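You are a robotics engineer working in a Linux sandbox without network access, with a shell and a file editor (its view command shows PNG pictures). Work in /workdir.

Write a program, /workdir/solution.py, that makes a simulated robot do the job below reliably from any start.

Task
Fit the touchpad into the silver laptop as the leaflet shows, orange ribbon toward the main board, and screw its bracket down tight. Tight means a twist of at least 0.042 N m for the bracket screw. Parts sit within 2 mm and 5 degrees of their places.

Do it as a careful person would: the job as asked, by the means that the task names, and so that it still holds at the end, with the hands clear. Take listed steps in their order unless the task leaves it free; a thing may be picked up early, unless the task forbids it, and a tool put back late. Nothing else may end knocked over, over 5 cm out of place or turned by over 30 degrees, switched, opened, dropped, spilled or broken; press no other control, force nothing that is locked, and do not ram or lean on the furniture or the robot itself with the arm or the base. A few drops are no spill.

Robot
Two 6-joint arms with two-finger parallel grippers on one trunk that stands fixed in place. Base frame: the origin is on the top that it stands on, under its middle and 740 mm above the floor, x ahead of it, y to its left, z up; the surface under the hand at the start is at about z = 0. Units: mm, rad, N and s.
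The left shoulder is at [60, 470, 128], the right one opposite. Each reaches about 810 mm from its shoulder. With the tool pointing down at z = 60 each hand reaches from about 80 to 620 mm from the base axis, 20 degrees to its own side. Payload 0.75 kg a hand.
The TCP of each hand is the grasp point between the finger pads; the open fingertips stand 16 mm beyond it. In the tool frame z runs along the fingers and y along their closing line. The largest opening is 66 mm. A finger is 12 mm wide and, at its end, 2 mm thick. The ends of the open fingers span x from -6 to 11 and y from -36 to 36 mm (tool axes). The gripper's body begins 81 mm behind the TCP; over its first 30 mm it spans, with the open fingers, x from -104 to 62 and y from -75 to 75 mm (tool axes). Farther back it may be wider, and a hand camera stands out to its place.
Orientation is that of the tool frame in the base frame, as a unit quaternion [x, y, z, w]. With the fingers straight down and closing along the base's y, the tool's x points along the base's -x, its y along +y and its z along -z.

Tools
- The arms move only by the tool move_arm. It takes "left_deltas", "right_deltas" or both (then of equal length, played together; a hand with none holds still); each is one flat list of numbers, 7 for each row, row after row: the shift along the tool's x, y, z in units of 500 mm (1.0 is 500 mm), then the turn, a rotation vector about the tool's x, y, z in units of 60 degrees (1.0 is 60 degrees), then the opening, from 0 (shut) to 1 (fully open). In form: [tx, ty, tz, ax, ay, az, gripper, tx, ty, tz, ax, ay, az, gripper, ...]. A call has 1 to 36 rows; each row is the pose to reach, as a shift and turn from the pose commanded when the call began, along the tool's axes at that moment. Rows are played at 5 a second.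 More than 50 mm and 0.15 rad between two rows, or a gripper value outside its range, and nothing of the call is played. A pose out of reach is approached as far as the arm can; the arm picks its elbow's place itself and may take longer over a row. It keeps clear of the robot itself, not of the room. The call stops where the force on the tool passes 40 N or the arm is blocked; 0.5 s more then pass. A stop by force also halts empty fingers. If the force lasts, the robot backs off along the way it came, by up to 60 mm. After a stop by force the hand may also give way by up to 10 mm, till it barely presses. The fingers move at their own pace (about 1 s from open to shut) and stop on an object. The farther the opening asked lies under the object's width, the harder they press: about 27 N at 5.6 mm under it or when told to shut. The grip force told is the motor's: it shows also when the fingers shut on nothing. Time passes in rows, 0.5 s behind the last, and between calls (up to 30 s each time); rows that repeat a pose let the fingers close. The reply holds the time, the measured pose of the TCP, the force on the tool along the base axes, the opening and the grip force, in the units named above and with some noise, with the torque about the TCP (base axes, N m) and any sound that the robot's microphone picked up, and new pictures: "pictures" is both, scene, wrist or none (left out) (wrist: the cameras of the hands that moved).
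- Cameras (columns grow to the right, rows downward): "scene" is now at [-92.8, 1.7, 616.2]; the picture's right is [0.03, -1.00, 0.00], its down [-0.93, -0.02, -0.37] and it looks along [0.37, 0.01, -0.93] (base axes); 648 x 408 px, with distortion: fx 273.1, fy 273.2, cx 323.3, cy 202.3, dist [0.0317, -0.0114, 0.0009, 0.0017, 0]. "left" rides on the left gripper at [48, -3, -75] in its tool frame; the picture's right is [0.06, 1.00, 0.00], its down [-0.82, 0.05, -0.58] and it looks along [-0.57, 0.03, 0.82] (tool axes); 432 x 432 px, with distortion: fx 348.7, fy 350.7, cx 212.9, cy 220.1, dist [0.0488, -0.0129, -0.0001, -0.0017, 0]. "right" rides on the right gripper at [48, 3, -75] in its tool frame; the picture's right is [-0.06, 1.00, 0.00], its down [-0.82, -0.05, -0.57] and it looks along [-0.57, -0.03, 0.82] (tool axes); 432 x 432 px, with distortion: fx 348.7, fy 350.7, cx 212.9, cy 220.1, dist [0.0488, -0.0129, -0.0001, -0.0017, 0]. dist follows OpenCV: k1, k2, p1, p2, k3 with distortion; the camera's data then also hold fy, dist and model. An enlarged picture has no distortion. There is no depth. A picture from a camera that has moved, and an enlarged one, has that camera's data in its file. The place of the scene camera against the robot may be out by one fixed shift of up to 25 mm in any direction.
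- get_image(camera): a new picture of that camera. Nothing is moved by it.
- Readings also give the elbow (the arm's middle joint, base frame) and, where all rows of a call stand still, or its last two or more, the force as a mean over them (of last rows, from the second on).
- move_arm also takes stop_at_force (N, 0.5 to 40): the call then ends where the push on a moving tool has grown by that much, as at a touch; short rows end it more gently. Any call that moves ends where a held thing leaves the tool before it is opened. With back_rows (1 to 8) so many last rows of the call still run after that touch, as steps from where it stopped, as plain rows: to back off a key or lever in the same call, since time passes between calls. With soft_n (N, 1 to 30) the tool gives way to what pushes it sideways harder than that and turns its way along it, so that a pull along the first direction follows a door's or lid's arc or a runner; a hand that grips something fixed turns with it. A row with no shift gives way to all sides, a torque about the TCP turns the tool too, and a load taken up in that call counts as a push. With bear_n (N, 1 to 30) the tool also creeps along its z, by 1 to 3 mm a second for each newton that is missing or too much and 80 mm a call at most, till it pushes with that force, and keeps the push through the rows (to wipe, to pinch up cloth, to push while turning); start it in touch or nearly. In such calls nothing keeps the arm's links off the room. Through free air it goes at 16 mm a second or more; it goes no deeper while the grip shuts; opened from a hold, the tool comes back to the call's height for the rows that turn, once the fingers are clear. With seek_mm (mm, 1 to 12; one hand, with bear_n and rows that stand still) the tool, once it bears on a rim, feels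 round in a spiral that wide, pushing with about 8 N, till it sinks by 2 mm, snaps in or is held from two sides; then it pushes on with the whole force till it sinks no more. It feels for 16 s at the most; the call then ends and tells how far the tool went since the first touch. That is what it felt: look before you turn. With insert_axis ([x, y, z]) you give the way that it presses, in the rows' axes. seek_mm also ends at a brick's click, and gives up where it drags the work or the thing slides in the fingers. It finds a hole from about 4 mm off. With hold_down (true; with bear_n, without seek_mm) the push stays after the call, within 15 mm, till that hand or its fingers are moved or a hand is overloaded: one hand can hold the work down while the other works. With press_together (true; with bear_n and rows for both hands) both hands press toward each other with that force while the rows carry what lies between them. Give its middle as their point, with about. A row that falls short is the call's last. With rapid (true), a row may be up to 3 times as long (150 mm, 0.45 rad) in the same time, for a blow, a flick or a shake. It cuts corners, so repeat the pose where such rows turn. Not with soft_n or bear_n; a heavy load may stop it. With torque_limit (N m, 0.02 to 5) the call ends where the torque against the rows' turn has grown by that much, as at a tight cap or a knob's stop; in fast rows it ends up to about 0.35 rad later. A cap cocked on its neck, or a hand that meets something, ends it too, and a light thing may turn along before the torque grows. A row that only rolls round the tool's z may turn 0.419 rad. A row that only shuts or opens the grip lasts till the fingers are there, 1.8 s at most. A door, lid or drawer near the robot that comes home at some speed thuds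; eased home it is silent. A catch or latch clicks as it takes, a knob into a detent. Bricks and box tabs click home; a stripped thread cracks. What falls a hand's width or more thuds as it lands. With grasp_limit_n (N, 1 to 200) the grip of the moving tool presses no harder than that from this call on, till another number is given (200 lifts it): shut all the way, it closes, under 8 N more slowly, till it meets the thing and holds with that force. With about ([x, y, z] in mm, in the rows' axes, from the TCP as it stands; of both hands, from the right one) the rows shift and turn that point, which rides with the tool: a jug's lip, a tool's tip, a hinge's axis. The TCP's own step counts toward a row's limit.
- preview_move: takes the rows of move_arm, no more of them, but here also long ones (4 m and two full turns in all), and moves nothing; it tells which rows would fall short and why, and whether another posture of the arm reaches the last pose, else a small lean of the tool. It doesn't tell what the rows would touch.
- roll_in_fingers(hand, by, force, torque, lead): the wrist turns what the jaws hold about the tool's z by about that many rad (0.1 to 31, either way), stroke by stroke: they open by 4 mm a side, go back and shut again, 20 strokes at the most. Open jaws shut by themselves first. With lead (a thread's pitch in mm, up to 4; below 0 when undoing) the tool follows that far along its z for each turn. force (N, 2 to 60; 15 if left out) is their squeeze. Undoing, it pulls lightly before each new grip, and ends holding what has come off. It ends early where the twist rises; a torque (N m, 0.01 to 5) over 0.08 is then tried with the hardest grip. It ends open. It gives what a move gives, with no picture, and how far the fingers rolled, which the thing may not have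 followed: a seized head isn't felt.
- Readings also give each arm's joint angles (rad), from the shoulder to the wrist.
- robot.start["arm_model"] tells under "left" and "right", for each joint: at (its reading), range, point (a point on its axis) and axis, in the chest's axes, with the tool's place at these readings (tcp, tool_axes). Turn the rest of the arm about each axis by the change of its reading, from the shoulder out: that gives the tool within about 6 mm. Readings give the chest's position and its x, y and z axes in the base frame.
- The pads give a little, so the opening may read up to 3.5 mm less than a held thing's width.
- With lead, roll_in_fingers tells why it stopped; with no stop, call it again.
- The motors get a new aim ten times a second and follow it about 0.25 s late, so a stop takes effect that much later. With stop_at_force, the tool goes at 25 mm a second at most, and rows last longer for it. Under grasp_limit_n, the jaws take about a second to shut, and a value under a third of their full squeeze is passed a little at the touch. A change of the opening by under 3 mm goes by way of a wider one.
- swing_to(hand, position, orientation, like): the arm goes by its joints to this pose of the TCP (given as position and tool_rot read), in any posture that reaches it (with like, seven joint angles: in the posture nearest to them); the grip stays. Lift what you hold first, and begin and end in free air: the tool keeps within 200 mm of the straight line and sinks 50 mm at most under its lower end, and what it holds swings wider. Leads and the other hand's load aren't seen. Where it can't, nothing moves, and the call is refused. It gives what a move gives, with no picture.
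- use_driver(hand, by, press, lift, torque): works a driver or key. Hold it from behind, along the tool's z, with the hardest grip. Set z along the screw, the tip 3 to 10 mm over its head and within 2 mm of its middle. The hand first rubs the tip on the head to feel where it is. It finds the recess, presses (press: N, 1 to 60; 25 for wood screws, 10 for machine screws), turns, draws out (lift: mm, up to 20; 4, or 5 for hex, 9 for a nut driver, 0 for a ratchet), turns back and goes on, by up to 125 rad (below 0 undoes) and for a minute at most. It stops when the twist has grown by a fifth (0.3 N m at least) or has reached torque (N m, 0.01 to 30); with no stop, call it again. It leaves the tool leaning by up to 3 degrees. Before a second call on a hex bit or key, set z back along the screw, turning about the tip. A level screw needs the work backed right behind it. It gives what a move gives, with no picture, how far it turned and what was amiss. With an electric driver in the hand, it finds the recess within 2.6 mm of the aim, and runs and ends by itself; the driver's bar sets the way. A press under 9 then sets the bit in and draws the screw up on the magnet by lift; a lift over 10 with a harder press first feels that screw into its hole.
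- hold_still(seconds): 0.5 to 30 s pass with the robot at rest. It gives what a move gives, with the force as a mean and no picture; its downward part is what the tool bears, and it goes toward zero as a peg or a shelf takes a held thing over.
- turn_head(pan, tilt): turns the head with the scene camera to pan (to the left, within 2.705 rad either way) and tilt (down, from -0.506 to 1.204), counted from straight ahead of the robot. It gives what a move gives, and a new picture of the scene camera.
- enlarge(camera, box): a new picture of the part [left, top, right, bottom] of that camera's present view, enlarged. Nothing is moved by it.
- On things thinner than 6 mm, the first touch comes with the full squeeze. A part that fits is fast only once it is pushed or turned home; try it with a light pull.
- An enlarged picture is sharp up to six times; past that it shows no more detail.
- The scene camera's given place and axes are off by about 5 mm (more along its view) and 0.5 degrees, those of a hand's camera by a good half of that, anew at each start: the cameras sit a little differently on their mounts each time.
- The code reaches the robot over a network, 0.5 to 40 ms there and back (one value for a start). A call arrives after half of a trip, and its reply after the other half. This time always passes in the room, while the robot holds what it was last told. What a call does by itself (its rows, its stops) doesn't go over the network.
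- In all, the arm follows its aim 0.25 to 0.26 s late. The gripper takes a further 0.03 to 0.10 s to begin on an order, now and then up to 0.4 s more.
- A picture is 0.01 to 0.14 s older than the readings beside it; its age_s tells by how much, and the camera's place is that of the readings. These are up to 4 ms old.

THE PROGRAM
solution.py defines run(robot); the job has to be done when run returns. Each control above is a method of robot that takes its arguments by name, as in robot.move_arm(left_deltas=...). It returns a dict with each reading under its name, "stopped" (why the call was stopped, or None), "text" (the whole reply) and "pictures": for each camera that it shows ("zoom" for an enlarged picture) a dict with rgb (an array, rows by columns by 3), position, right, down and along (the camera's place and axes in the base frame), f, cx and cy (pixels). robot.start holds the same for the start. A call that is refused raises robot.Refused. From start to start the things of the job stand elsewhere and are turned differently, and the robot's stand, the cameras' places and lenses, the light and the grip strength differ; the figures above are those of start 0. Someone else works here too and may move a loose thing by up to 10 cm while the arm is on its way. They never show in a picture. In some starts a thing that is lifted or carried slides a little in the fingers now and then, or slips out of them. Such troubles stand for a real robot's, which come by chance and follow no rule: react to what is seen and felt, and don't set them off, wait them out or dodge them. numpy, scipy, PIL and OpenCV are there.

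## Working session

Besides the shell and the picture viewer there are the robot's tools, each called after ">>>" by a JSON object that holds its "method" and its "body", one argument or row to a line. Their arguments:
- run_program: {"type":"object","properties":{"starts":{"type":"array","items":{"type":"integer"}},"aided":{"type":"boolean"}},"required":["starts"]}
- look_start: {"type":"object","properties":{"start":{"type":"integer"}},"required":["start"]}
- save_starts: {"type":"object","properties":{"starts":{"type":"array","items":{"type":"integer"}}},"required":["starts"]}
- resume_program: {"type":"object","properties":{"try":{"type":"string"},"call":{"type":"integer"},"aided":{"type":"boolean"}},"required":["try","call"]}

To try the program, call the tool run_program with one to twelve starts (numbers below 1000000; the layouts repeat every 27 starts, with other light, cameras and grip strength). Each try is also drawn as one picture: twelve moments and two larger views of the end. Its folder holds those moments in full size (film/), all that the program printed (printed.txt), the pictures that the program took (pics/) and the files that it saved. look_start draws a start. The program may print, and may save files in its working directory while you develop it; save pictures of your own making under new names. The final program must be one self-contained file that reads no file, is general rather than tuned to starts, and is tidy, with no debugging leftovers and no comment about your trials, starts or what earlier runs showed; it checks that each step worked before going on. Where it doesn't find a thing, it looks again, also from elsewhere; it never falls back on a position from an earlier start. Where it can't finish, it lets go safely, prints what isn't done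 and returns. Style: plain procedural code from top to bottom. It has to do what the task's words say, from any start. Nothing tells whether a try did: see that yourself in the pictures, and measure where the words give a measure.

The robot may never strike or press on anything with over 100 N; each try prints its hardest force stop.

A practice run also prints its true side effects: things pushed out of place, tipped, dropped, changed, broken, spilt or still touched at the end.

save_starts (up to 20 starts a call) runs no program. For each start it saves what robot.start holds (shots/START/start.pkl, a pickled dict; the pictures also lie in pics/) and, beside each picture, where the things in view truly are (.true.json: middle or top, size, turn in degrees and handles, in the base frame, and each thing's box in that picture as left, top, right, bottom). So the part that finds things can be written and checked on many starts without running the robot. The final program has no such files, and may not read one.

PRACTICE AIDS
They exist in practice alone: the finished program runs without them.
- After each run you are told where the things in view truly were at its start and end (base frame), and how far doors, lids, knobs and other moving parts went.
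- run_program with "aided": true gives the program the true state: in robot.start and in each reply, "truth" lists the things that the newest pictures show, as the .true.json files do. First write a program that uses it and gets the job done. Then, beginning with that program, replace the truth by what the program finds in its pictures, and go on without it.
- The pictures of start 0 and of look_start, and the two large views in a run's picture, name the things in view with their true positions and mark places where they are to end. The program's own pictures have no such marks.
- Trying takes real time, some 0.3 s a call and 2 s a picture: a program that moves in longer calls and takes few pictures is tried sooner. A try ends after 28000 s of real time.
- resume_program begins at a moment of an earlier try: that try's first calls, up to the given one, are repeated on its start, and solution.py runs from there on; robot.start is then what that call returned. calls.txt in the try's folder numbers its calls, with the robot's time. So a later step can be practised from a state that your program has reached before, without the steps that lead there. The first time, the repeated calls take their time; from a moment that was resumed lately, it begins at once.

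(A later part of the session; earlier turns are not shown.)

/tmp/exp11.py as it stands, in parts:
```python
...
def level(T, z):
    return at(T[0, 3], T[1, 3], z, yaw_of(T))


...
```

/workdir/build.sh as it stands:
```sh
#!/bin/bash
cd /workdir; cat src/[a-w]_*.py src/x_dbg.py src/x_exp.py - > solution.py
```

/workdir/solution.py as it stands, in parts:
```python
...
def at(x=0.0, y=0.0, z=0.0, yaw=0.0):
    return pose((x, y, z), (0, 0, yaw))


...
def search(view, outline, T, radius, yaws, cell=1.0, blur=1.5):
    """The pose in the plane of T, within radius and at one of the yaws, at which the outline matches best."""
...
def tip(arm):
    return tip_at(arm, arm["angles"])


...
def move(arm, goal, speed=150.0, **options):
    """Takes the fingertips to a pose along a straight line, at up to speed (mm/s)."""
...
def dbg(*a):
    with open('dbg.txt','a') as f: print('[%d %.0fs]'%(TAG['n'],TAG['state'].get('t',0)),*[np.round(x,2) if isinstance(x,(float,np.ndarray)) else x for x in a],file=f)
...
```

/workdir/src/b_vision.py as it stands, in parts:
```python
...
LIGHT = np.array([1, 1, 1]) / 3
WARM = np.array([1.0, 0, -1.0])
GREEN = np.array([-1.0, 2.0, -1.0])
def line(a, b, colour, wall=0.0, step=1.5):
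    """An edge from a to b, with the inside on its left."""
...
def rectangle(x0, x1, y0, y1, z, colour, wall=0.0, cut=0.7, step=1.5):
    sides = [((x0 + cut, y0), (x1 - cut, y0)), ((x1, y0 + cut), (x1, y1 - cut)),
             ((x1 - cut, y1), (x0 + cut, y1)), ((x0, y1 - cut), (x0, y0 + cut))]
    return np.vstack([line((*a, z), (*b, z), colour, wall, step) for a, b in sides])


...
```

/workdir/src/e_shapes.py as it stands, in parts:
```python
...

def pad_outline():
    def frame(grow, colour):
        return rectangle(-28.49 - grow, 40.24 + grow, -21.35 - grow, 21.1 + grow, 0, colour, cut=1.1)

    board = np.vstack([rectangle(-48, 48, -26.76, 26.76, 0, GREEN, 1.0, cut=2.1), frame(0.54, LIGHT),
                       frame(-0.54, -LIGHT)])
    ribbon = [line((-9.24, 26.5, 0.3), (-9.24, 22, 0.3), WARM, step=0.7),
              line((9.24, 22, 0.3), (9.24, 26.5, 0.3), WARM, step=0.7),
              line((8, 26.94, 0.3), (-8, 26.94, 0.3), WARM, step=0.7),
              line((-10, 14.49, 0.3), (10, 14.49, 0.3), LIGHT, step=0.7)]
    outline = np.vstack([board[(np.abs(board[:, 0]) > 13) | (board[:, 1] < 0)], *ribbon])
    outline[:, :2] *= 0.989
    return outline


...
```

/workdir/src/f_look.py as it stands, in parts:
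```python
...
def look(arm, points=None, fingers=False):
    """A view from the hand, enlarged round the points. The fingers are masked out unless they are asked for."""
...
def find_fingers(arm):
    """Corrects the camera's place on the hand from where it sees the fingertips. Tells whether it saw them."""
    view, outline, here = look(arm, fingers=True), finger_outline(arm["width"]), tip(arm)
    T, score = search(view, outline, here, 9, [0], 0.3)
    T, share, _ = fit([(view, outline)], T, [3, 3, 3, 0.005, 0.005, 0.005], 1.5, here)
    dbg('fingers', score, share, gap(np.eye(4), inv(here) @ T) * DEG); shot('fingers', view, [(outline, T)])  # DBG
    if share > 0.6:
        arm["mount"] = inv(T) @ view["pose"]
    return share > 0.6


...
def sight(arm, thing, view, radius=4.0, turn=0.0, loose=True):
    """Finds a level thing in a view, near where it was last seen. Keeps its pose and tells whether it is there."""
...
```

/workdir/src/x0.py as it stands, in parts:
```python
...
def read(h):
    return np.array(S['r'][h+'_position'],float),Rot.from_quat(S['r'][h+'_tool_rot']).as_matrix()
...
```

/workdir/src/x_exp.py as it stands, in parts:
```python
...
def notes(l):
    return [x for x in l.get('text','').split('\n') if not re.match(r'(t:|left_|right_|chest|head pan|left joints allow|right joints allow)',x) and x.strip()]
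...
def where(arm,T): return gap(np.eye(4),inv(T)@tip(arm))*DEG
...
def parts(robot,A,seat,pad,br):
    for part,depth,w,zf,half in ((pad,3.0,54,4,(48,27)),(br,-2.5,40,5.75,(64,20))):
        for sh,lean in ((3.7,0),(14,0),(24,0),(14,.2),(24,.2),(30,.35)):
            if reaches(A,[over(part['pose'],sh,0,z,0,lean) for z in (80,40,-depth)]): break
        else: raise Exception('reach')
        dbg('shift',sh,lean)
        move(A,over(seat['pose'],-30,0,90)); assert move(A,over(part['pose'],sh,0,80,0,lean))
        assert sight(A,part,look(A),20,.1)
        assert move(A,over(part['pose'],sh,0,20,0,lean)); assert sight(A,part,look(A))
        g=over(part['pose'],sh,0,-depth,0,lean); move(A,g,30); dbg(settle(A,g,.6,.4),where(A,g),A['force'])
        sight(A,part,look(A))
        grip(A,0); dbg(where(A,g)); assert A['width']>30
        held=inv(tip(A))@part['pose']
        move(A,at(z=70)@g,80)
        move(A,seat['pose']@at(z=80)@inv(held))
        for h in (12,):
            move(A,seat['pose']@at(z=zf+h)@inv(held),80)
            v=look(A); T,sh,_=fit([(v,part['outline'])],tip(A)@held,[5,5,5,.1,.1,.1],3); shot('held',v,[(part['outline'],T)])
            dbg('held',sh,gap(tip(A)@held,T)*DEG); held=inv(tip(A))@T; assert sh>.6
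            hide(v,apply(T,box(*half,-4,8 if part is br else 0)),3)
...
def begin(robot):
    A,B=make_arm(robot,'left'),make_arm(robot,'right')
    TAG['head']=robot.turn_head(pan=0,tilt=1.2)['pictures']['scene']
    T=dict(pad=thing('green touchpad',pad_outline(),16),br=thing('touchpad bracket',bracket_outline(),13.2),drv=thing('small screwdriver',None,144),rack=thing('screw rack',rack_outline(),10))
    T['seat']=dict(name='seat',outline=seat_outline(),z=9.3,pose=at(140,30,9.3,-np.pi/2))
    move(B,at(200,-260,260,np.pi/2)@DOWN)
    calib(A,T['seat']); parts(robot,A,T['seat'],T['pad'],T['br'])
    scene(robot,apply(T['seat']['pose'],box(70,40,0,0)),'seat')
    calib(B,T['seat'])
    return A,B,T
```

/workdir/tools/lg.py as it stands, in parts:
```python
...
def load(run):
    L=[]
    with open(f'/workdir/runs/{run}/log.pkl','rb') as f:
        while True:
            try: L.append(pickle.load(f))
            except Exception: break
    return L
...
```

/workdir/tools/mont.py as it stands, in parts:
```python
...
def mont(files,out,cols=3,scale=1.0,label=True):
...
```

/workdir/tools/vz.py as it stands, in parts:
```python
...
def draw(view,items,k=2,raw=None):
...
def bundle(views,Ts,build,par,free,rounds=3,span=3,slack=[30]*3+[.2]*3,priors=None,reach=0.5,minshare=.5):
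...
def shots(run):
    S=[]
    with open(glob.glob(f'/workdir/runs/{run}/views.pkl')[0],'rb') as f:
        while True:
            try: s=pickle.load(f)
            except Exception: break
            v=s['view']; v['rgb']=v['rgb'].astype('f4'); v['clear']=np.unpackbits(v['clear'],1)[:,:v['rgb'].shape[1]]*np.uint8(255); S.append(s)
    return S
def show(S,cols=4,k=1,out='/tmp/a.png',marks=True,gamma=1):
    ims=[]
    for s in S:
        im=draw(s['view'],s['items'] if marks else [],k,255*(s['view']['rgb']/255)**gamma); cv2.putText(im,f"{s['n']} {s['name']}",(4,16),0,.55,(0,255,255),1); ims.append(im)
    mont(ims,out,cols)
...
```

>>> {"method": "run_program", "body": {
  "starts": [0,3],
  "aided": true
}}

```text
start 0: the program crashed; ended at 27 s after 19 calls; force stops 0; side effects: tp pad is still touched; picture: runs/013_start0/film.png
truly, at the start (base frame, mm): green touchpad middle [277.0, 342.0, 14.0], turned -103.0 degrees; touchpad bracket middle [190.0, 367.0, 16.0], turned -108.0 degrees; leaflet middle [497.0, 49.0, 133.0], turned -97.0 degrees; small screwdriver middle [325.0, -286.0, 76.0], turned -85.0 degrees; silver laptop middle [208.0, 30.0, 10.0], turned -90.0 degrees; screwdriver stand middle [324.0, -285.0, 23.0], turned -85.0 degrees; parts board middle [234.0, 354.0, 6.0], turned -106.0 degrees; duct tape middle [530.0, -390.0, 24.0], turned -90.0 degrees; screw rack middle [14.0, -237.0, 7.0], turned -77.0 degrees; mug middle [520.0, 430.0, 48.0], turned 60.0 degrees
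truly, at the end (base frame, mm): green touchpad middle [278.0, 342.0, 14.0], turned -103.0 degrees; touchpad bracket middle [190.0, 367.0, 16.0], turned -108.0 degrees; bracket screw middle [3.0, -190.0, 14.0], turned -77.0 degrees; bracket screw middle [10.0, -221.0, 14.0], turned -77.0 degrees; bracket screw middle [18.0, -253.0, 14.0], turned -77.0 degrees; parts board middle [234.0, 354.0, 6.0], turned -106.0 degrees; small screwdriver middle [325.0, -286.0, 76.0], turned -85.0 degrees; mug middle [520.0, 430.0, 48.0], turned 60.0 degrees; screwdriver stand middle [324.0, -285.0, 23.0], turned -85.0 degrees; silver laptop middle [208.0, 30.0, 10.0], turned -90.0 degrees; screw rack middle [14.0, -237.0, 7.0], turned -77.0 degrees; leaflet middle [497.0, 49.0, 133.0], turned -97.0 degrees; blue drive carton middle [250.0, -560.0, 9.0], turned -95.0 degrees; green memory carton middle [110.0, -570.0, 9.0], turned -86.0 degrees; duct tape middle [530.0, -390.0, 24.0], turned -90.0 degrees
Traceback (most recent call last):
  File "solution.py", line 705, in run
    A,B,T=begin(robot); seat,rack=T['seat'],T['rack']
          ~~~~~^^^^^^^
  File "solution.py", line 699, in begin
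    calib(A,T['seat']); parts(robot,A,T['seat'],T['pad'],T['br'])
                        ~~~~~^^^^^^^^^^^^^^^^^^^^^^^^^^^^^^^^^^^^
  File "solution.py", line 669, in parts
    grip(A,0); dbg(where(A,g)); assert A['width']>30
                                       ^^^^^^^^^^^^^
AssertionError

start 3: the program crashed; ended at 39 s after 27 calls; force stops 0; side effects: none; picture: runs/013_start3/film.png
truly, at the start (base frame, mm): green touchpad middle [266.0, 362.0, 14.0], turned -85.0 degrees; touchpad bracket middle [176.0, 359.0, 16.0], turned -90.0 degrees; small screwdriver middle [326.0, -292.0, 76.0], turned -93.0 degrees; screwdriver stand middle [326.0, -292.0, 23.0], turned -93.0 degrees; leaflet middle [496.0, -5.0, 133.0], turned -94.0 degrees; duct tape middle [530.0, -390.0, 24.0], turned -90.0 degrees; silver laptop middle [208.0, 30.0, 10.0], turned -90.0 degrees; blue drive carton middle [250.0, -560.0, 9.0], turned -95.0 degrees; screw rack middle [87.0, -260.0, 7.0], turned -62.0 degrees; parts board middle [221.0, 361.0, 6.0], turned -88.0 degrees; mug middle [520.0, 430.0, 48.0], turned 60.0 degrees; green memory carton middle [110.0, -570.0, 9.0], turned -86.0 degrees
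truly, at the end (base frame, mm): green touchpad middle [256.0, 360.0, 14.0], turned -90.0 degrees; touchpad bracket middle [176.0, 359.0, 16.0], turned -90.0 degrees; bracket screw middle [65.0, -217.0, 14.0], turned -62.0 degrees; bracket screw middle [80.0, -246.0, 14.0], turned -62.0 degrees; bracket screw middle [95.0, -274.0, 14.0], turned -62.0 degrees; silver laptop middle [208.0, 30.0, 10.0], turned -90.0 degrees; small screwdriver middle [326.0, -292.0, 76.0], turned -93.0 degrees; screw rack middle [87.0, -260.0, 7.0], turned -62.0 degrees; screwdriver stand middle [326.0, -292.0, 23.0], turned -93.0 degrees; parts board middle [221.0, 361.0, 6.0], turned -88.0 degrees; leaflet middle [496.0, -5.0, 133.0], turned -94.0 degrees; blue drive carton middle [250.0, -560.0, 9.0], turned -95.0 degrees; green memory carton middle [110.0, -570.0, 9.0], turned -86.0 degrees; duct tape middle [530.0, -390.0, 24.0], turned -90.0 degrees
Traceback (most recent call last):
  File "solution.py", line 705, in run
    A,B,T=begin(robot); seat,rack=T['seat'],T['rack']
          ~~~~~^^^^^^^
  File "solution.py", line 699, in begin
    calib(A,T['seat']); parts(robot,A,T['seat'],T['pad'],T['br'])
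                        ~~~~~^^^^^^^^^^^^^^^^^^^^^^^^^^^^^^^^^^^^
  File "solution.py", line 676, in parts
    dbg('held',sh,gap(tip(A)@held,T)*DEG); held=inv(tip(A))@T; assert sh>.6
                                                                      ^^^^^
AssertionError
```

```bash
cd /workdir; cut -c1-200 runs/013_start0/dbg.txt; echo; cut -c1-200 runs/013_start3/dbg.txt; python3 - <<'E'
from tools.vz import *
S=shots('013_start0');S3=shots('013_start3')
show([S[1],S[-1],S3[1],S3[-2]],4)
for l in load('013_start3')[20:]:
    if 'left_position' in l: print(l['n'],l['left_gripper_width'],l['left_gripper_force'],notes(l),[t['centre'] for t in l['truth'] if 'green t' in t['name']])
E
```

```text
[5 13s] sight seat 0.71 1.0 [-1.85  0.12  5.18 -0.67  0.14  1.74]
[5 13s]    after [-0.    0.01  0.01 -0.01 -0.    0.  ] [ 0.03  0.36  0.14 -0.28 -0.02 -1.65  0.15  0.01] [ 1.51 -2.32 -0.43]
[7 15s] fingers 0.53 0.67 [ 1.74 -1.9   0.58  0.24 -0.16 -0.34]
[8 15s] sight seat 0.75 1.0 [ 0.4  -0.63  0.98  0.11 -0.23 -0.51]
[8 15s]    after [ 0.    0.    0.    0.01 -0.02 -0.04] [-0.24  0.32  0.17  0.   -0.05 -1.61  0.15  0.01] [-0.37 -1.83 -1.72]
[10 17s] sight seat 0.74 1.0 [ 0.34 -0.41 -0.18  0.05  0.06  0.  ]
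[10 17s]    after [ 0.   -0.02  0.01  0.04  0.04  0.  ] [-0.04  0.37 -0.16 -0.02  0.26 -1.41  0.09  0.03] [ 0.43 -0.41 -3.09]
[11 17s] shift 3.7 0
[14 22s] sight green touchpad 0.34 1.0 [ 1.3   0.01  1.51 -0.   -0.01 -0.2 ]
[14 22s]    after [ 0.    0.01  0.14  0.01  0.03 -0.  ] [ 0.06  0.02  0.29 -0.01  0.15 -1.3   0.04  0.15] [ 1.63 -2.41 -3.58]
[16 23s] sight green touchpad 0.44 0.94 [-0.17  0.26  0.34  0.02  0.17 -0.05]
[16 23s]    after [ 0.01 -0.01  0.16  0.02  0.14 -0.01] [ 0.07 -0.07  0.29 -0.03  0.21 -1.3   0.08  0.11] [ 1.62 -2.46 -4.12]
[17 25s] True [ 0.33  0.32 -0.14 -0.08  0.07  0.19] [ 1.1 -0.5  4. ]
[18 25s] sight green touchpad 0.48 0.91 [-0.22 -0.23  0.27 -0.13  0.14 -0.04]
[18 25s]    after [ 0.   -0.    0.13 -0.1   0.12 -0.  ] [ 0.08 -0.08  0.26 -0.07  0.25 -1.27  0.09  0.09] [ 1.57 -2.31 -4.41]
[19 27s] grip 0 0.0 20.8 [] [ 1.5 -0.3  3.2]
[19 27s] [1.38 0.16 0.99 0.07 0.35 0.18]

[5 13s] sight seat 0.69 1.0 [ 4.46  0.46 -2.32  0.6  -1.4  -2.69]
[5 13s]    after [ 0.   -0.    0.02  0.02 -0.   -0.  ] [-0.33 -0.16 -0.04  1.5  -0.05  2.06 -0.07 -0.  ] [0.44 1.78 0.12]
[7 16s] fingers 0.78 0.95 [0.99 0.61 0.41 0.36 0.27 0.08]
[8 16s] sight seat 0.77 1.0 [-0.19 -1.07  1.22 -0.24 -0.38 -0.  ]
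[8 16s]    after [-0.01 -0.01 -0.01 -0.   -0.06  0.02] [-0.34 -0.06  0.04  1.8   0.09  1.89 -0.1   0.01] [1.8  1.71 0.19]
[10 17s] sight seat 0.76 1.0 [-0.08 -0.1   0.03  0.01  0.05  0.01]
[10 17s]    after [ 0.   -0.    0.01  0.01  0.03  0.01] [-0.4  -0.05 -0.04  1.78  0.14  1.84 -0.09  0.02] [ 1.35  1.94 -0.05]
[11 17s] shift 3.7 0
[14 22s] sight green touchpad 0.36 1.0 [ 1.16 -0.28  1.73 -0.   -0.08  0.02]
[14 22s]    after [-0.    0.    0.12  0.01 -0.03  0.  ] [-0.29 -0.42  0.43  1.78  0.04  1.95 -0.14  0.15] [ 2.58 -0.17 -0.6 ]
[16 24s] sight green touchpad 0.46 0.96 [ 0.07  0.47  0.24 -0.01  0.01  0.01]
[16 24s]    after [ 0.   -0.02  0.11 -0.01  0.02  0.  ] [-0.3  -0.43  0.43  1.78  0.07  1.94 -0.15  0.13] [ 2.53 -0.16 -0.85]
[21 29s] True [ 0.56  0.03 -0.02 -0.23 -0.07  0.11] [ 1.7 -0.6  1.9]
[22 29s] sight green touchpad 0.48 0.9 [-0.19  0.24  0.12 -0.19  0.01 -0.03]
[22 29s]    after [ 0.   -0.    0.04 -0.14  0.04 -0.  ] [-0.29 -0.33  0.42  1.74  0.08  1.96 -0.2   0.1 ] [ 2.47  0.   -0.74]
[23 30s] grip 0 53.0 22.5 [] [ 1.2 -1.1  3.1]
[23 30s] [ 0.99 -0.34  0.45 -0.12 -0.07  0.39]
[27 39s] held 0.07 [-1.55  2.16  3.28 -1.44 -2.45  0.  ]
20 65.9 0.0 [] [[266.0, 362.0, 14.0]]
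21 65.9 0.1 [] [[266.0, 362.0, 14.0]]
23 53.0 22.5 [] [[266.0, 362.0, 14.0]]
24 0.0 16.0 ['stopped in row 7 (left hand): the held thing left the tool; the commanded pose is now the measured one'] [[256.0, 360.0, 14.0]]
25 0.0 16.2 [] [[256.0, 360.0, 14.0]]
26 0.0 15.6 [] [[256.0, 360.0, 14.0]]
```

View /tmp/a.png

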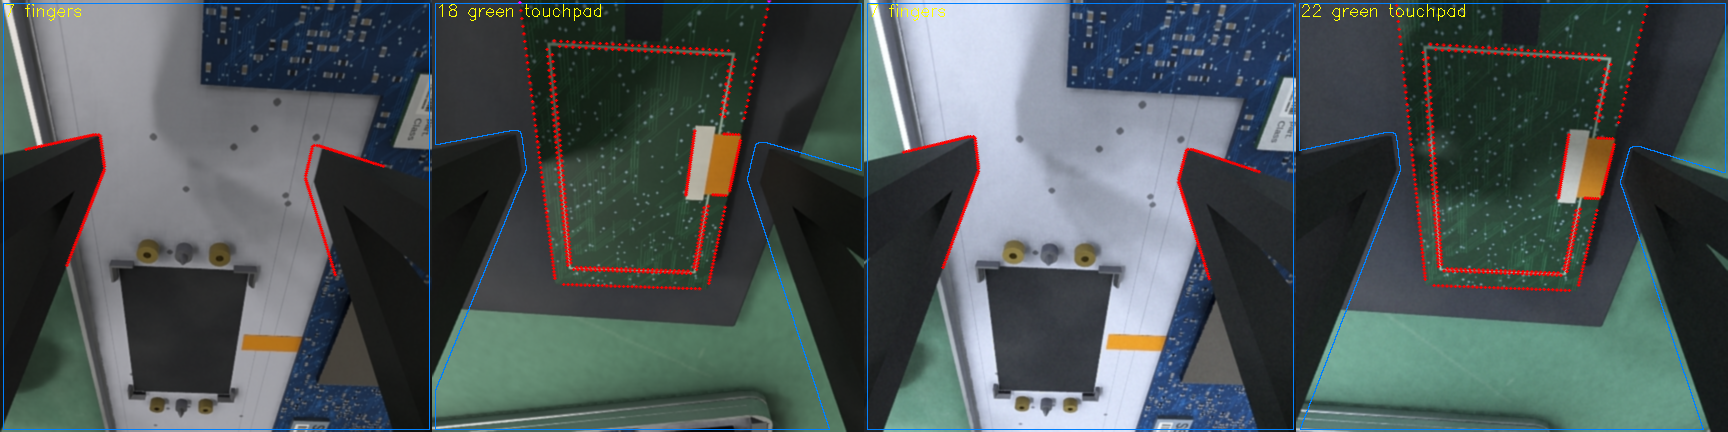

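```bash
cd /workdir; python3 - <<'E'
from tools.vz import *
exec(open('/tmp/t3.py').read().split('ims=[]')[0].split("MT.pkl','rb'))")[1])
S=[s for r in('011_start0','011_start3','013_start0','013_start3') for s in shots(r) if s['name']=='green touchpad' or (r=='011_start3' and s['n']<47 and s['name']=='placed')]
V=[s['view'] for s in S];Ts=[s['items'][0][1] for s in S]
def pad2(p,v=None):
    w=p['w'];u=p['u']
    fr=np.vstack([rectangle(p['x0']-u,p['x1']+u,p['y0']-w,p['y1']+w,0,LIGHT,cut=1.1,step=1.52),rectangle(p['x0']+u,p['x1']-u,p['y0']+w,p['y1']-w,0,-LIGHT,cut=1.1,step=1.52)])
    ou=rectangle(-47.5,47.5,-p['b'],p['b'],p['ez'],GREEN,0,cut=2.1)
    o=np.vstack([fr,ou]); o=o[(np.abs(o[:,0])>13)|(o[:,1]<0)]
    return np.vstack([o,line((-p['ox']+p['oc'],26.5,p['oz']),(-p['ox']+p['oc'],22,p['oz']),WARM),line((p['ox']+p['oc'],22,p['oz']),(p['ox']+p['oc'],26.5,p['oz']),WARM),line((8,p['oy'],p['oz']),(-8,p['oy'],p['oz']),WARM),
      line((-10,p['cy'],p['oz']),(10,p['cy'],p['oz']),LIGHT)])
par=dict(w=.5,u=.5,x0=-28.2,x1=39.8,y0=-21.1,y1=20.9,b=26.5,ox=9.1,oc=0,oy=26.7,oz=.3,cy=14.3,ez=0)
par=bundle(V,Ts,pad2,par,list(par),5,slack=[30,30,30,.003,.003,.2],priors=[level(T,T[2,3]) for T in Ts])
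i=2
a=draw(V[i],[(pad2(par),Ts[i])],3,255*(V[i]['rgb']/255)**.6)[:950,230:1000]; i=6
b=draw(V[i],[],4,255*(V[i]['rgb']/255)**.8)[150:1100,450:1220]
mont([a,b],'/tmp/a.png',2)
E
```

```text
mad px 0.173 w=0.42(0.00) u=0.41(0.00) x0=-28.12(0.02) x1=39.85(0.05) y0=-21.11(0.01) y1=20.89(0.01) b=26.48(0.01) ox=9.12(0.02) oc=0.03(0.06) oy=26.61(0.04) oz=0.20(0.12) cy=14.37(0.02) ez=-0.02(0.06)
```

View /tmp/a.png

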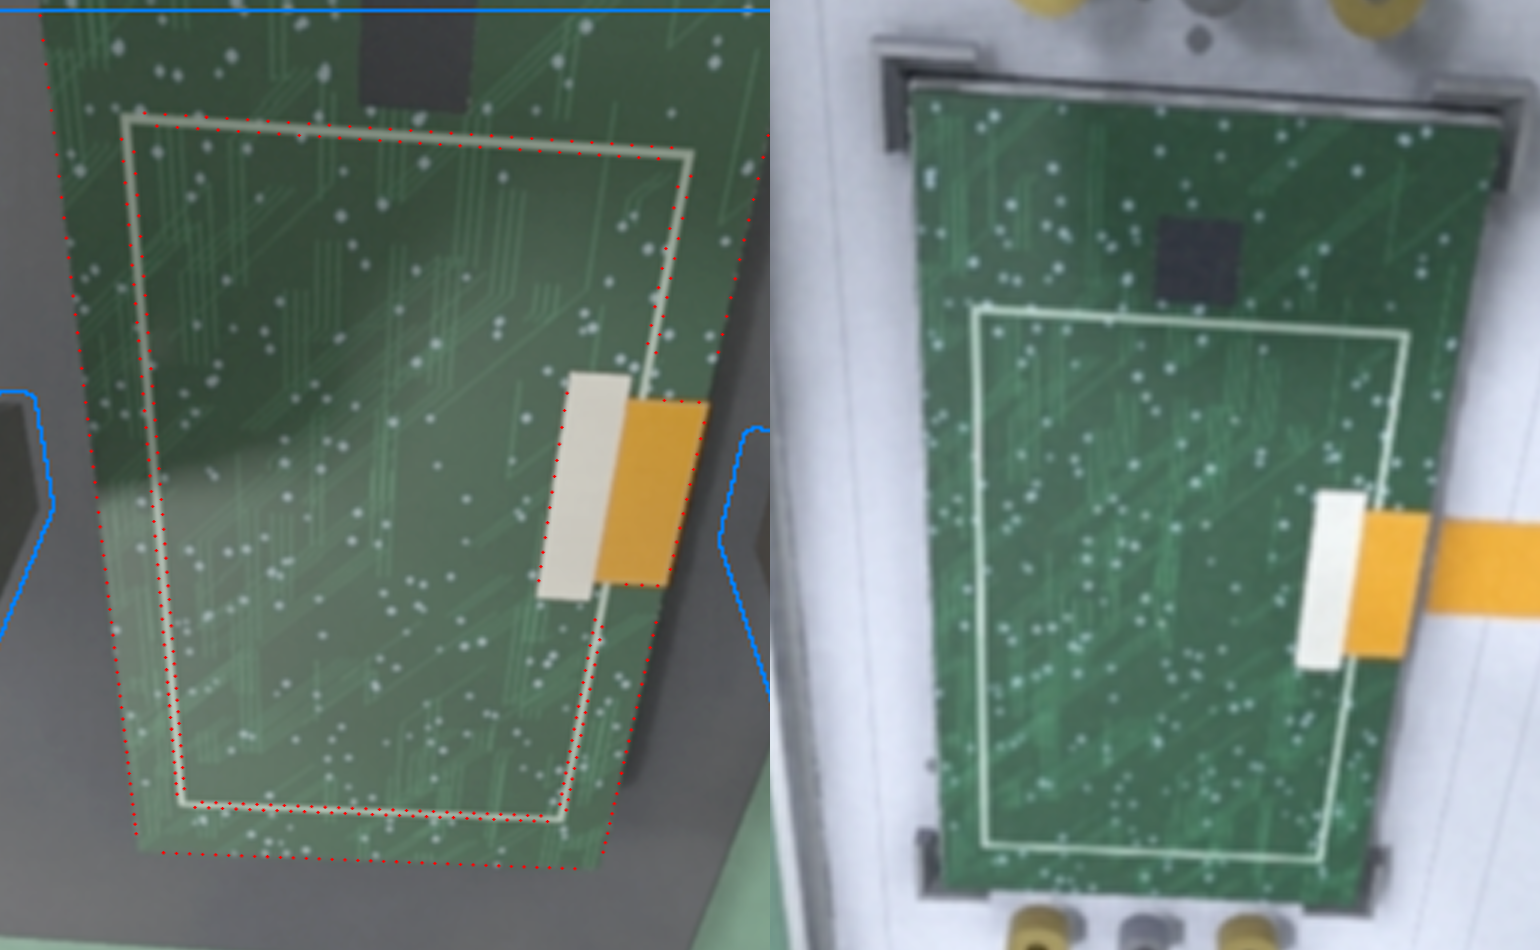

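```bash
cd /workdir; cat > tools/ed.py <<'E'
def sub(f,*pairs):
    f='/workdir/src/'+f if not f.startswith('/') else f
    s=open(f).read()
    for a,b in zip(pairs[::2],pairs[1::2]):
        assert s.count(a)==1,(s.count(a),a)
        s=s.replace(a,b)
    open(f,'w').write(s)
def redef(f,name,text):
    import re
    f='/workdir/src/'+f; s=open(f).read(); a=s.index('def '+name+'(')
    m=re.search(r'\n(?=[^\s)])',s[a:]); b=a+m.end() if m else len(s)
    open(f,'w').write(s[:a]+(text.strip('\n')+'\n\n\n' if text else '')+s[b:])
E
python3 - <<'E'
from tools.ed import *
redef('e_shapes.py','pad_outline','''
def pad_outline():
    board = np.vstack([rectangle(-47.5, 47.5, -26.5, 26.5, 0, GREEN, cut=2.1),
                       rectangle(-28.55, 40.28, -21.54, 21.32, 0, LIGHT, cut=1.1),
                       rectangle(-27.69, 39.42, -20.68, 20.46, 0, -LIGHT, cut=1.1)])
    ribbon = [line((-9.1, 26, 0.2), (-9.1, 22, 0.2), WARM, step=0.7),
              line((9.1, 22, 0.2), (9.1, 26, 0.2), WARM, step=0.7),
              line((8, 26.6, 0.2), (-8, 26.6, 0.2), WARM, step=0.7),
              line((-10, 14.37, 0.2), (10, 14.37, 0.2), LIGHT, step=0.7)]
    return np.vstack([board[(np.abs(board[:, 0]) > 13) | (board[:, 1] < 0)], *ribbon])
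''')
sub('f_look.py','''    T, score = search(view, outline, here, 9, [0], 0.3)
''','''    T, score = max((search(view, outline, here @ at(z=z), 9, [0], 0.3) for z in range(-8, 9, 2)),
                   key=lambda found: found[1])
''','''    if share > 0.6:
        arm["mount"]''','''    if share > 0.8:
        arm["mount"]''','return share > 0.6','return share > 0.8')
sub('x_exp.py','(pad,3.0,','(pad,3.8,',"""        sight(A,part,look(A))
        grip""","""        sight(A,part,look(A))
        if part is pad:
            for i in range(3): move(A,at(z=-1)@tip(A),10); dbg('touch',where(A,part['pose'])[:3],A['force'])
        grip""")
E
sed -n '/^def run/,$p' solution.py > /tmp/run.py; ./build.sh < /tmp/run.py
```

```text
(no output)
```

>>> {"method": "run_program", "body": {
  "starts": [0,3],
  "aided": true
}}

```text
start 0: the program crashed; ended at 67 s after 55 calls; force stops 0; side effects: tp bracket is still touched; picture: runs/014_start0/film.png
truly, at the start (base frame, mm): green touchpad middle [277.0, 342.0, 14.0], turned -103.0 degrees; touchpad bracket middle [190.0, 367.0, 16.0], turned -108.0 degrees; leaflet middle [497.0, 49.0, 133.0], turned -97.0 degrees; small screwdriver middle [325.0, -286.0, 76.0], turned -85.0 degrees; silver laptop middle [208.0, 30.0, 10.0], turned -90.0 degrees; screwdriver stand middle [324.0, -285.0, 23.0], turned -85.0 degrees; parts board middle [234.0, 354.0, 6.0], turned -106.0 degrees; duct tape middle [530.0, -390.0, 24.0], turned -90.0 degrees; screw rack middle [14.0, -237.0, 7.0], turned -77.0 degrees; mug middle [520.0, 430.0, 48.0], turned 60.0 degrees
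truly, at the end (base frame, mm): green touchpad middle [139.0, 30.0, 11.0], turned -90.0 degrees; touchpad bracket middle [139.0, 29.0, 30.0], turned -90.0 degrees; bracket screw middle [3.0, -190.0, 14.0], turned -77.0 degrees; bracket screw middle [10.0, -221.0, 14.0], turned -77.0 degrees; bracket screw middle [18.0, -253.0, 14.0], turned -77.0 degrees; silver laptop middle [208.0, 30.0, 10.0], turned -90.0 degrees; small screwdriver middle [325.0, -286.0, 76.0], turned -85.0 degrees; screw rack middle [14.0, -237.0, 7.0], turned -77.0 degrees; screwdriver stand middle [324.0, -285.0, 23.0], turned -85.0 degrees; leaflet middle [497.0, 49.0, 133.0], turned -97.0 degrees; parts board middle [234.0, 354.0, 6.0], turned -106.0 degrees; blue drive carton middle [250.0, -560.0, 9.0], turned -95.0 degrees; green memory carton middle [110.0, -570.0, 9.0], turned -86.0 degrees; duct tape middle [530.0, -390.0, 24.0], turned -90.0 degrees
Traceback (most recent call last):
  File "solution.py", line 704, in run
    A,B,T=begin(robot); seat,rack=T['seat'],T['rack']
          ~~~~~^^^^^^^
  File "solution.py", line 698, in begin
    calib(A,T['seat']); parts(robot,A,T['seat'],T['pad'],T['br'])
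                        ~~~~~^^^^^^^^^^^^^^^^^^^^^^^^^^^^^^^^^^^^
  File "solution.py", line 675, in parts
    dbg('held',sh,gap(tip(A)@held,T)*DEG); held=inv(tip(A))@T; assert sh>.6
                                                                      ^^^^^
AssertionError

start 3: the program crashed; ended at 75 s after 63 calls; force stops 0; side effects: tp bracket is still touched; picture: runs/014_start3/film.png
truly, at the start (base frame, mm): green touchpad middle [266.0, 362.0, 14.0], turned -85.0 degrees; touchpad bracket middle [176.0, 359.0, 16.0], turned -90.0 degrees; small screwdriver middle [326.0, -292.0, 76.0], turned -93.0 degrees; screwdriver stand middle [326.0, -292.0, 23.0], turned -93.0 degrees; leaflet middle [496.0, -5.0, 133.0], turned -94.0 degrees; duct tape middle [530.0, -390.0, 24.0], turned -90.0 degrees; silver laptop middle [208.0, 30.0, 10.0], turned -90.0 degrees; blue drive carton middle [250.0, -560.0, 9.0], turned -95.0 degrees; screw rack middle [87.0, -260.0, 7.0], turned -62.0 degrees; parts board middle [221.0, 361.0, 6.0], turned -88.0 degrees; mug middle [520.0, 430.0, 48.0], turned 60.0 degrees; green memory carton middle [110.0, -570.0, 9.0], turned -86.0 degrees
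truly, at the end (base frame, mm): green touchpad middle [139.0, 29.0, 11.0], turned -90.0 degrees; touchpad bracket middle [141.0, 31.0, 28.0], turned -90.0 degrees; bracket screw middle [65.0, -217.0, 14.0], turned -62.0 degrees; bracket screw middle [80.0, -246.0, 14.0], turned -62.0 degrees; bracket screw middle [95.0, -274.0, 14.0], turned -62.0 degrees; silver laptop middle [208.0, 30.0, 10.0], turned -90.0 degrees; small screwdriver middle [326.0, -292.0, 76.0], turned -93.0 degrees; screw rack middle [87.0, -260.0, 7.0], turned -62.0 degrees; screwdriver stand middle [326.0, -292.0, 23.0], turned -93.0 degrees; leaflet middle [496.0, -5.0, 133.0], turned -94.0 degrees; parts board middle [221.0, 361.0, 6.0], turned -88.0 degrees; blue drive carton middle [250.0, -560.0, 9.0], turned -95.0 degrees; green memory carton middle [110.0, -570.0, 9.0], turned -86.0 degrees; duct tape middle [530.0, -390.0, 24.0], turned -90.0 degrees
Traceback (most recent call last):
  File "solution.py", line 704, in run
    A,B,T=begin(robot); seat,rack=T['seat'],T['rack']
          ~~~~~^^^^^^^
  File "solution.py", line 698, in begin
    calib(A,T['seat']); parts(robot,A,T['seat'],T['pad'],T['br'])
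                        ~~~~~^^^^^^^^^^^^^^^^^^^^^^^^^^^^^^^^^^^^
  File "solution.py", line 675, in parts
    dbg('held',sh,gap(tip(A)@held,T)*DEG); held=inv(tip(A))@T; assert sh>.6
                                                                      ^^^^^
AssertionError
```

```bash
cd /workdir; for s in 0 3; do grep -v after runs/014_start$s/dbg.txt | sed "s/'name': 'bracket screw', //g; s/'size': [^]]*], //g" | cut -c1-330; echo; done
```

```text
[5 13s] sight seat 0.71 1.0 [-1.84  0.18  5.27 -0.68  0.12  1.74]
[7 15s] fingers 0.73 0.95 [ 3.2  -0.73 -3.73  0.07  0.03  0.15]
[8 15s] sight seat 0.71 1.0 [ 0.09 -2.26 -2.89 -0.07 -0.03  0.01]
[10 17s] sight seat 0.75 1.0 [ 0.21 -0.42 -0.5   0.03  0.03  0.06]
[11 17s] shift 3.7 0
[14 22s] sight green touchpad 0.32 1.0 [ 0.52  0.16  1.05  0.15  0.24 -0.21]
[16 24s] sight green touchpad 0.43 1.0 [-0.02  0.05  0.44  0.18  0.27 -0.07]
[20 28s] True [-0.45  0.21  0.36 -0.35 -0.22  0.47] [ 2.1 -1.9  1.7]
[21 28s] sight green touchpad 0.45 0.97 [ 0.1  -0.35  0.24  0.05  0.23 -0.03]
[22 28s] touch [ 3.93 -0.64 -6.67] [ 1.1 -0.8  3.6]
[23 29s] touch [ 3.76 -0.95 -7.34] [-0.5  0.8  4.2]
[24 30s] touch [ 3.78 -0.93 -8.69] [ 0.8 -0.5  3.9]
[25 31s] grip 0 52.8 27.0 [] [0.  0.5 5.3]
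[25 31s] [-0.59 -0.97  5.68  0.21 -0.38  0.39]
[29 40s] held 0.91 [-1.19  0.15  0.1  -0.11  0.   -0.15]
[29 40s] seat 1.0 [-0.15 -0.04 -0.    0.02  0.   -0.18]
[30 40s] True [ 0.11 -0.2  -7.43 -0.31  0.1  -0.21] [ 0.  -1.   2.8]
[31 42s] lower 3 [ 0.11 -0.01 -5.61 -0.32  0.1  -0.73] [-0.8 -0.6 14.9] []
[32 43s] lower 0 [-0.13  0.02 -5.71 -0.13 -0.08 -1.08] [-0.8  3.  19.4] []
[33 45s] lower -1 [-0.11  0.09 -5.8  -0.03 -0.4  -1.12] [-2.8  8.7 20. ] []
[35 47s] grip 62 61.9 0.1 [] [-0.5  2.8 -0.7]
[38 50s] seat 1.0 [ 0.27 -0.05 -0.11 -0.06 -0.04  0.08]
[38 50s] placed 0.99 [-0.19  0.07  4.25  0.21  0.02  0.13]
[43 50s] shift 24 0.2
[46 55s] sight touchpad bracket 0.45 0.99 [ 1.65 -0.05 -0.27  0.53 -0.6  -0.19]
[48 56s] sight touchpad bracket 0.45 0.91 [ 0.02 -0.15 -0.12  0.27 -0.44 -0.05]
[49 58s] True [-0.34 -0.06 -0.46  0.2   0.11 -0.05] [0.4 0.5 2. ]
[50 58s] sight touchpad bracket 0.44 0.93 [-0.22 -0.36  0.41  0.23 -0.51  0.03]
[51 59s] grip 0 39.0 26.6 [] [ 1.1 -0.8  1.5]
[51 59s] [-0.66 -0.02  0.44  0.05  0.23  0.17]
[55 66s] held 0.41 [ 0.42  0.73 -0.35 -1.94  0.9  -0.05]

[5 13s] sight seat 0.69 1.0 [ 4.61  0.57 -2.43  0.61 -1.4  -2.68]
[7 16s] fingers 0.78 0.98 [0.99 0.62 0.35 0.4  0.23 0.12]
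[8 16s] sight seat 0.77 1.0 [-0.23 -1.13  1.37 -0.2  -0.44  0.03]
[10 17s] sight seat 0.76 1.0 [-0.21 -0.26 -0.24 -0.01  0.04 -0.03]
[11 17s] shift 3.7 0
[14 23s] sight green touchpad 0.34 1.0 [ 0.76  0.02  0.9  -0.12 -0.28  0.04]
[16 24s] sight green touchpad 0.46 1.0 [ 0.52 -0.02 -0.26 -0.03 -0.09 -0.04]
[21 29s] True [-0.24 -0.27  0.14 -0.02  0.01  0.02] [-1.  -0.8  2.1]
[22 29s] sight green touchpad 0.46 0.99 [-0.51  0.02  0.44  0.04  0.03  0.09]
[23 30s] touch [ 3.67  0.36 -6.01] [ 0.1 -0.2  3.3]
[24 31s] touch [ 3.7   0.05 -6.86] [ 0.  -0.6  3.2]
[25 32s] touch [ 3.59 -0.07 -8.6 ] [ 0.6 -1.1  3.2]
[26 33s] grip 0 53.0 23.6 [] [-1.4  2.1  3.3]
[26 33s] [ 0.51 -0.84  5.1   0.23  0.14 -0.2 ]
[30 41s] held 0.96 [-0.3   0.4   0.39  0.11  0.24  0.09]
[30 41s] seat 0.97 [ 0.25  0.31 -0.    0.02  0.   -0.15]
[38 47s] True [ 0.02 -0.33 -7.21 -0.03 -0.12  0.33] [ 1.2 -2.8 -3.1]
[39 48s] lower 3 [ 0.01 -0.32 -5.9  -0.04 -0.15  0.33] [-1.   1.7 11.1] []
[40 50s] lower 0 [-0.01 -0.32 -5.89 -0.05 -0.17  0.25] [-1.   4.5 18.3] []
[41 52s] lower -1 [-0.02 -0.29 -5.89 -0.1  -0.34  0.26] [-0.3  5.1 20.6] []
[43 53s] grip 62 61.9 0.1 [] [ 0.9  9.3 17.7]
[46 56s] seat 1.0 [-0.47  0.98  0.3   0.02 -0.03  0.05]
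[46 56s] placed 0.98 [ 0.31  0.28  4.35  0.2   0.1  -0.06]
[49 56s] shift 24 0
[52 60s] sight touchpad bracket 0.36 1.0 [-0.04  0.12 -0.47  0.58 -0.53  0.2 ]
[54 62s] sight touchpad bracket 0.42 1.0 [ 0.44 -0.21 -0.64  0.28  0.14 -0.13]
[57 65s] True [ 0.34  0.19 -0.18  0.06 -0.15 -0.  ] [-1.9  1.8  0.2]
[58 65s] sight touchpad bracket 0.42 0.99 [ 0.33 -0.21 -0.02  0.01 -0.05  0.  ]
[59 67s] grip 0 39.0 23.0 [] [-3.   3.5  3.1]
[59 67s] [ 0.43  0.36  0.02  0.08 -0.09 -0.01]
[63 75s] held 0.43 [ 0.02  0.48 -0.34 -0.15  2.87  0.48]
```

```bash
cd /workdir; python3 - <<'E'
from tools.vz import *
S=shots('014_start0');S3=shots('014_start3')
show(S[-5:-1]+S3[-5:-1],4)
E
```

```text
(no output)
```

View /tmp/a.png

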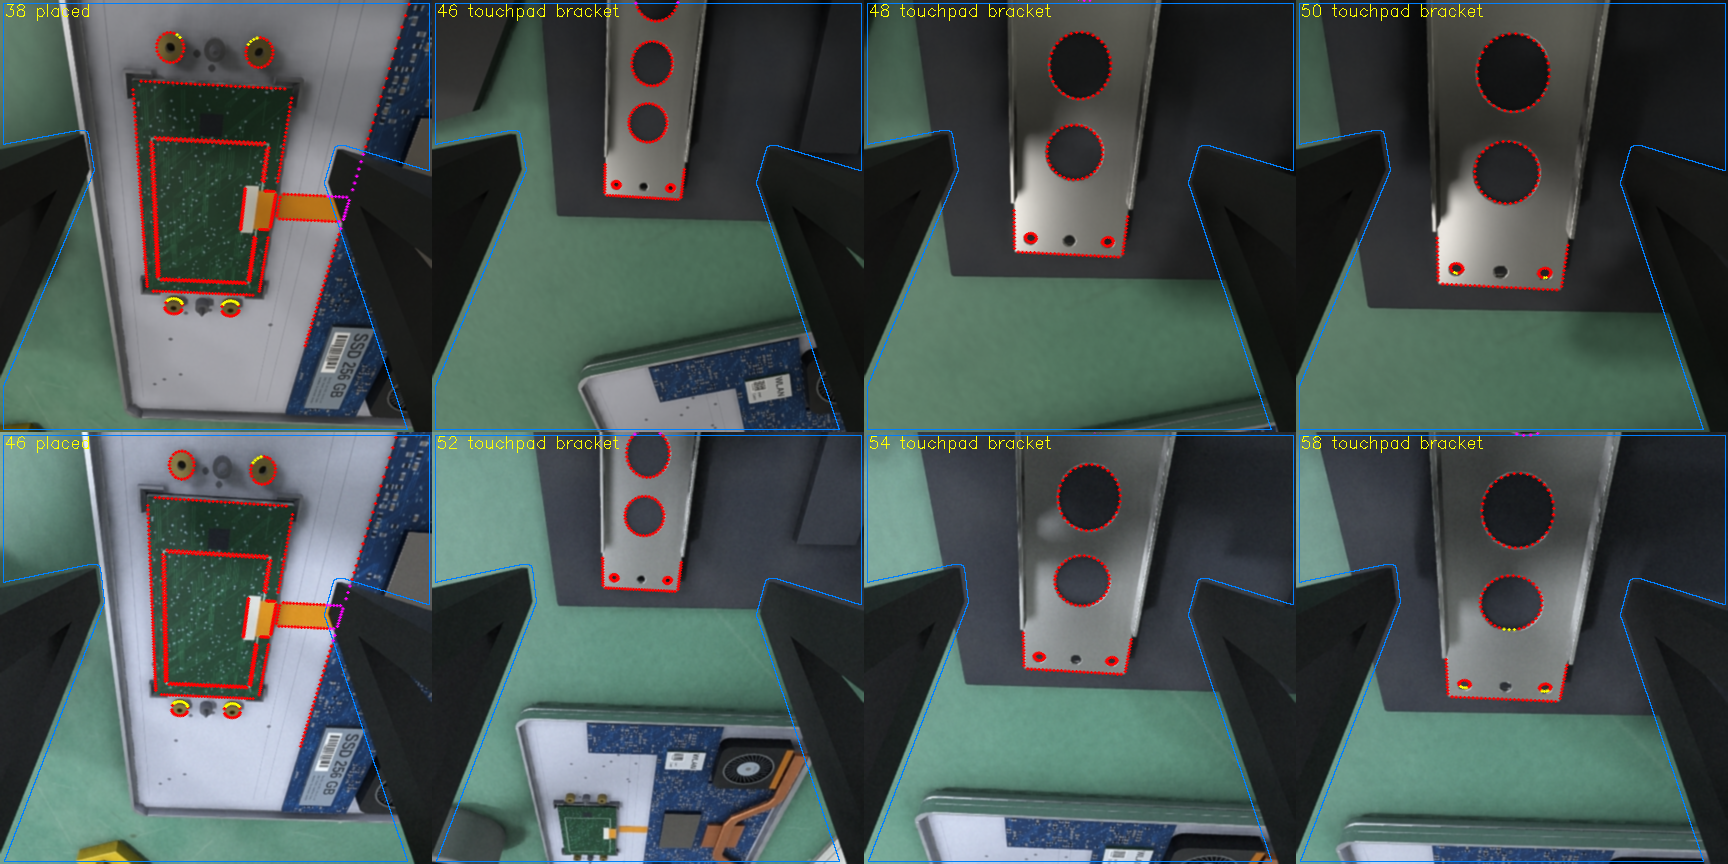

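```bash
cd /workdir; python3 - <<'E'
from tools.vz import *
S=shots('014_start0');S3=shots('014_start3')
show([S[-1],S3[-1]],2,1.7)
E
```

```text
(no output)
```

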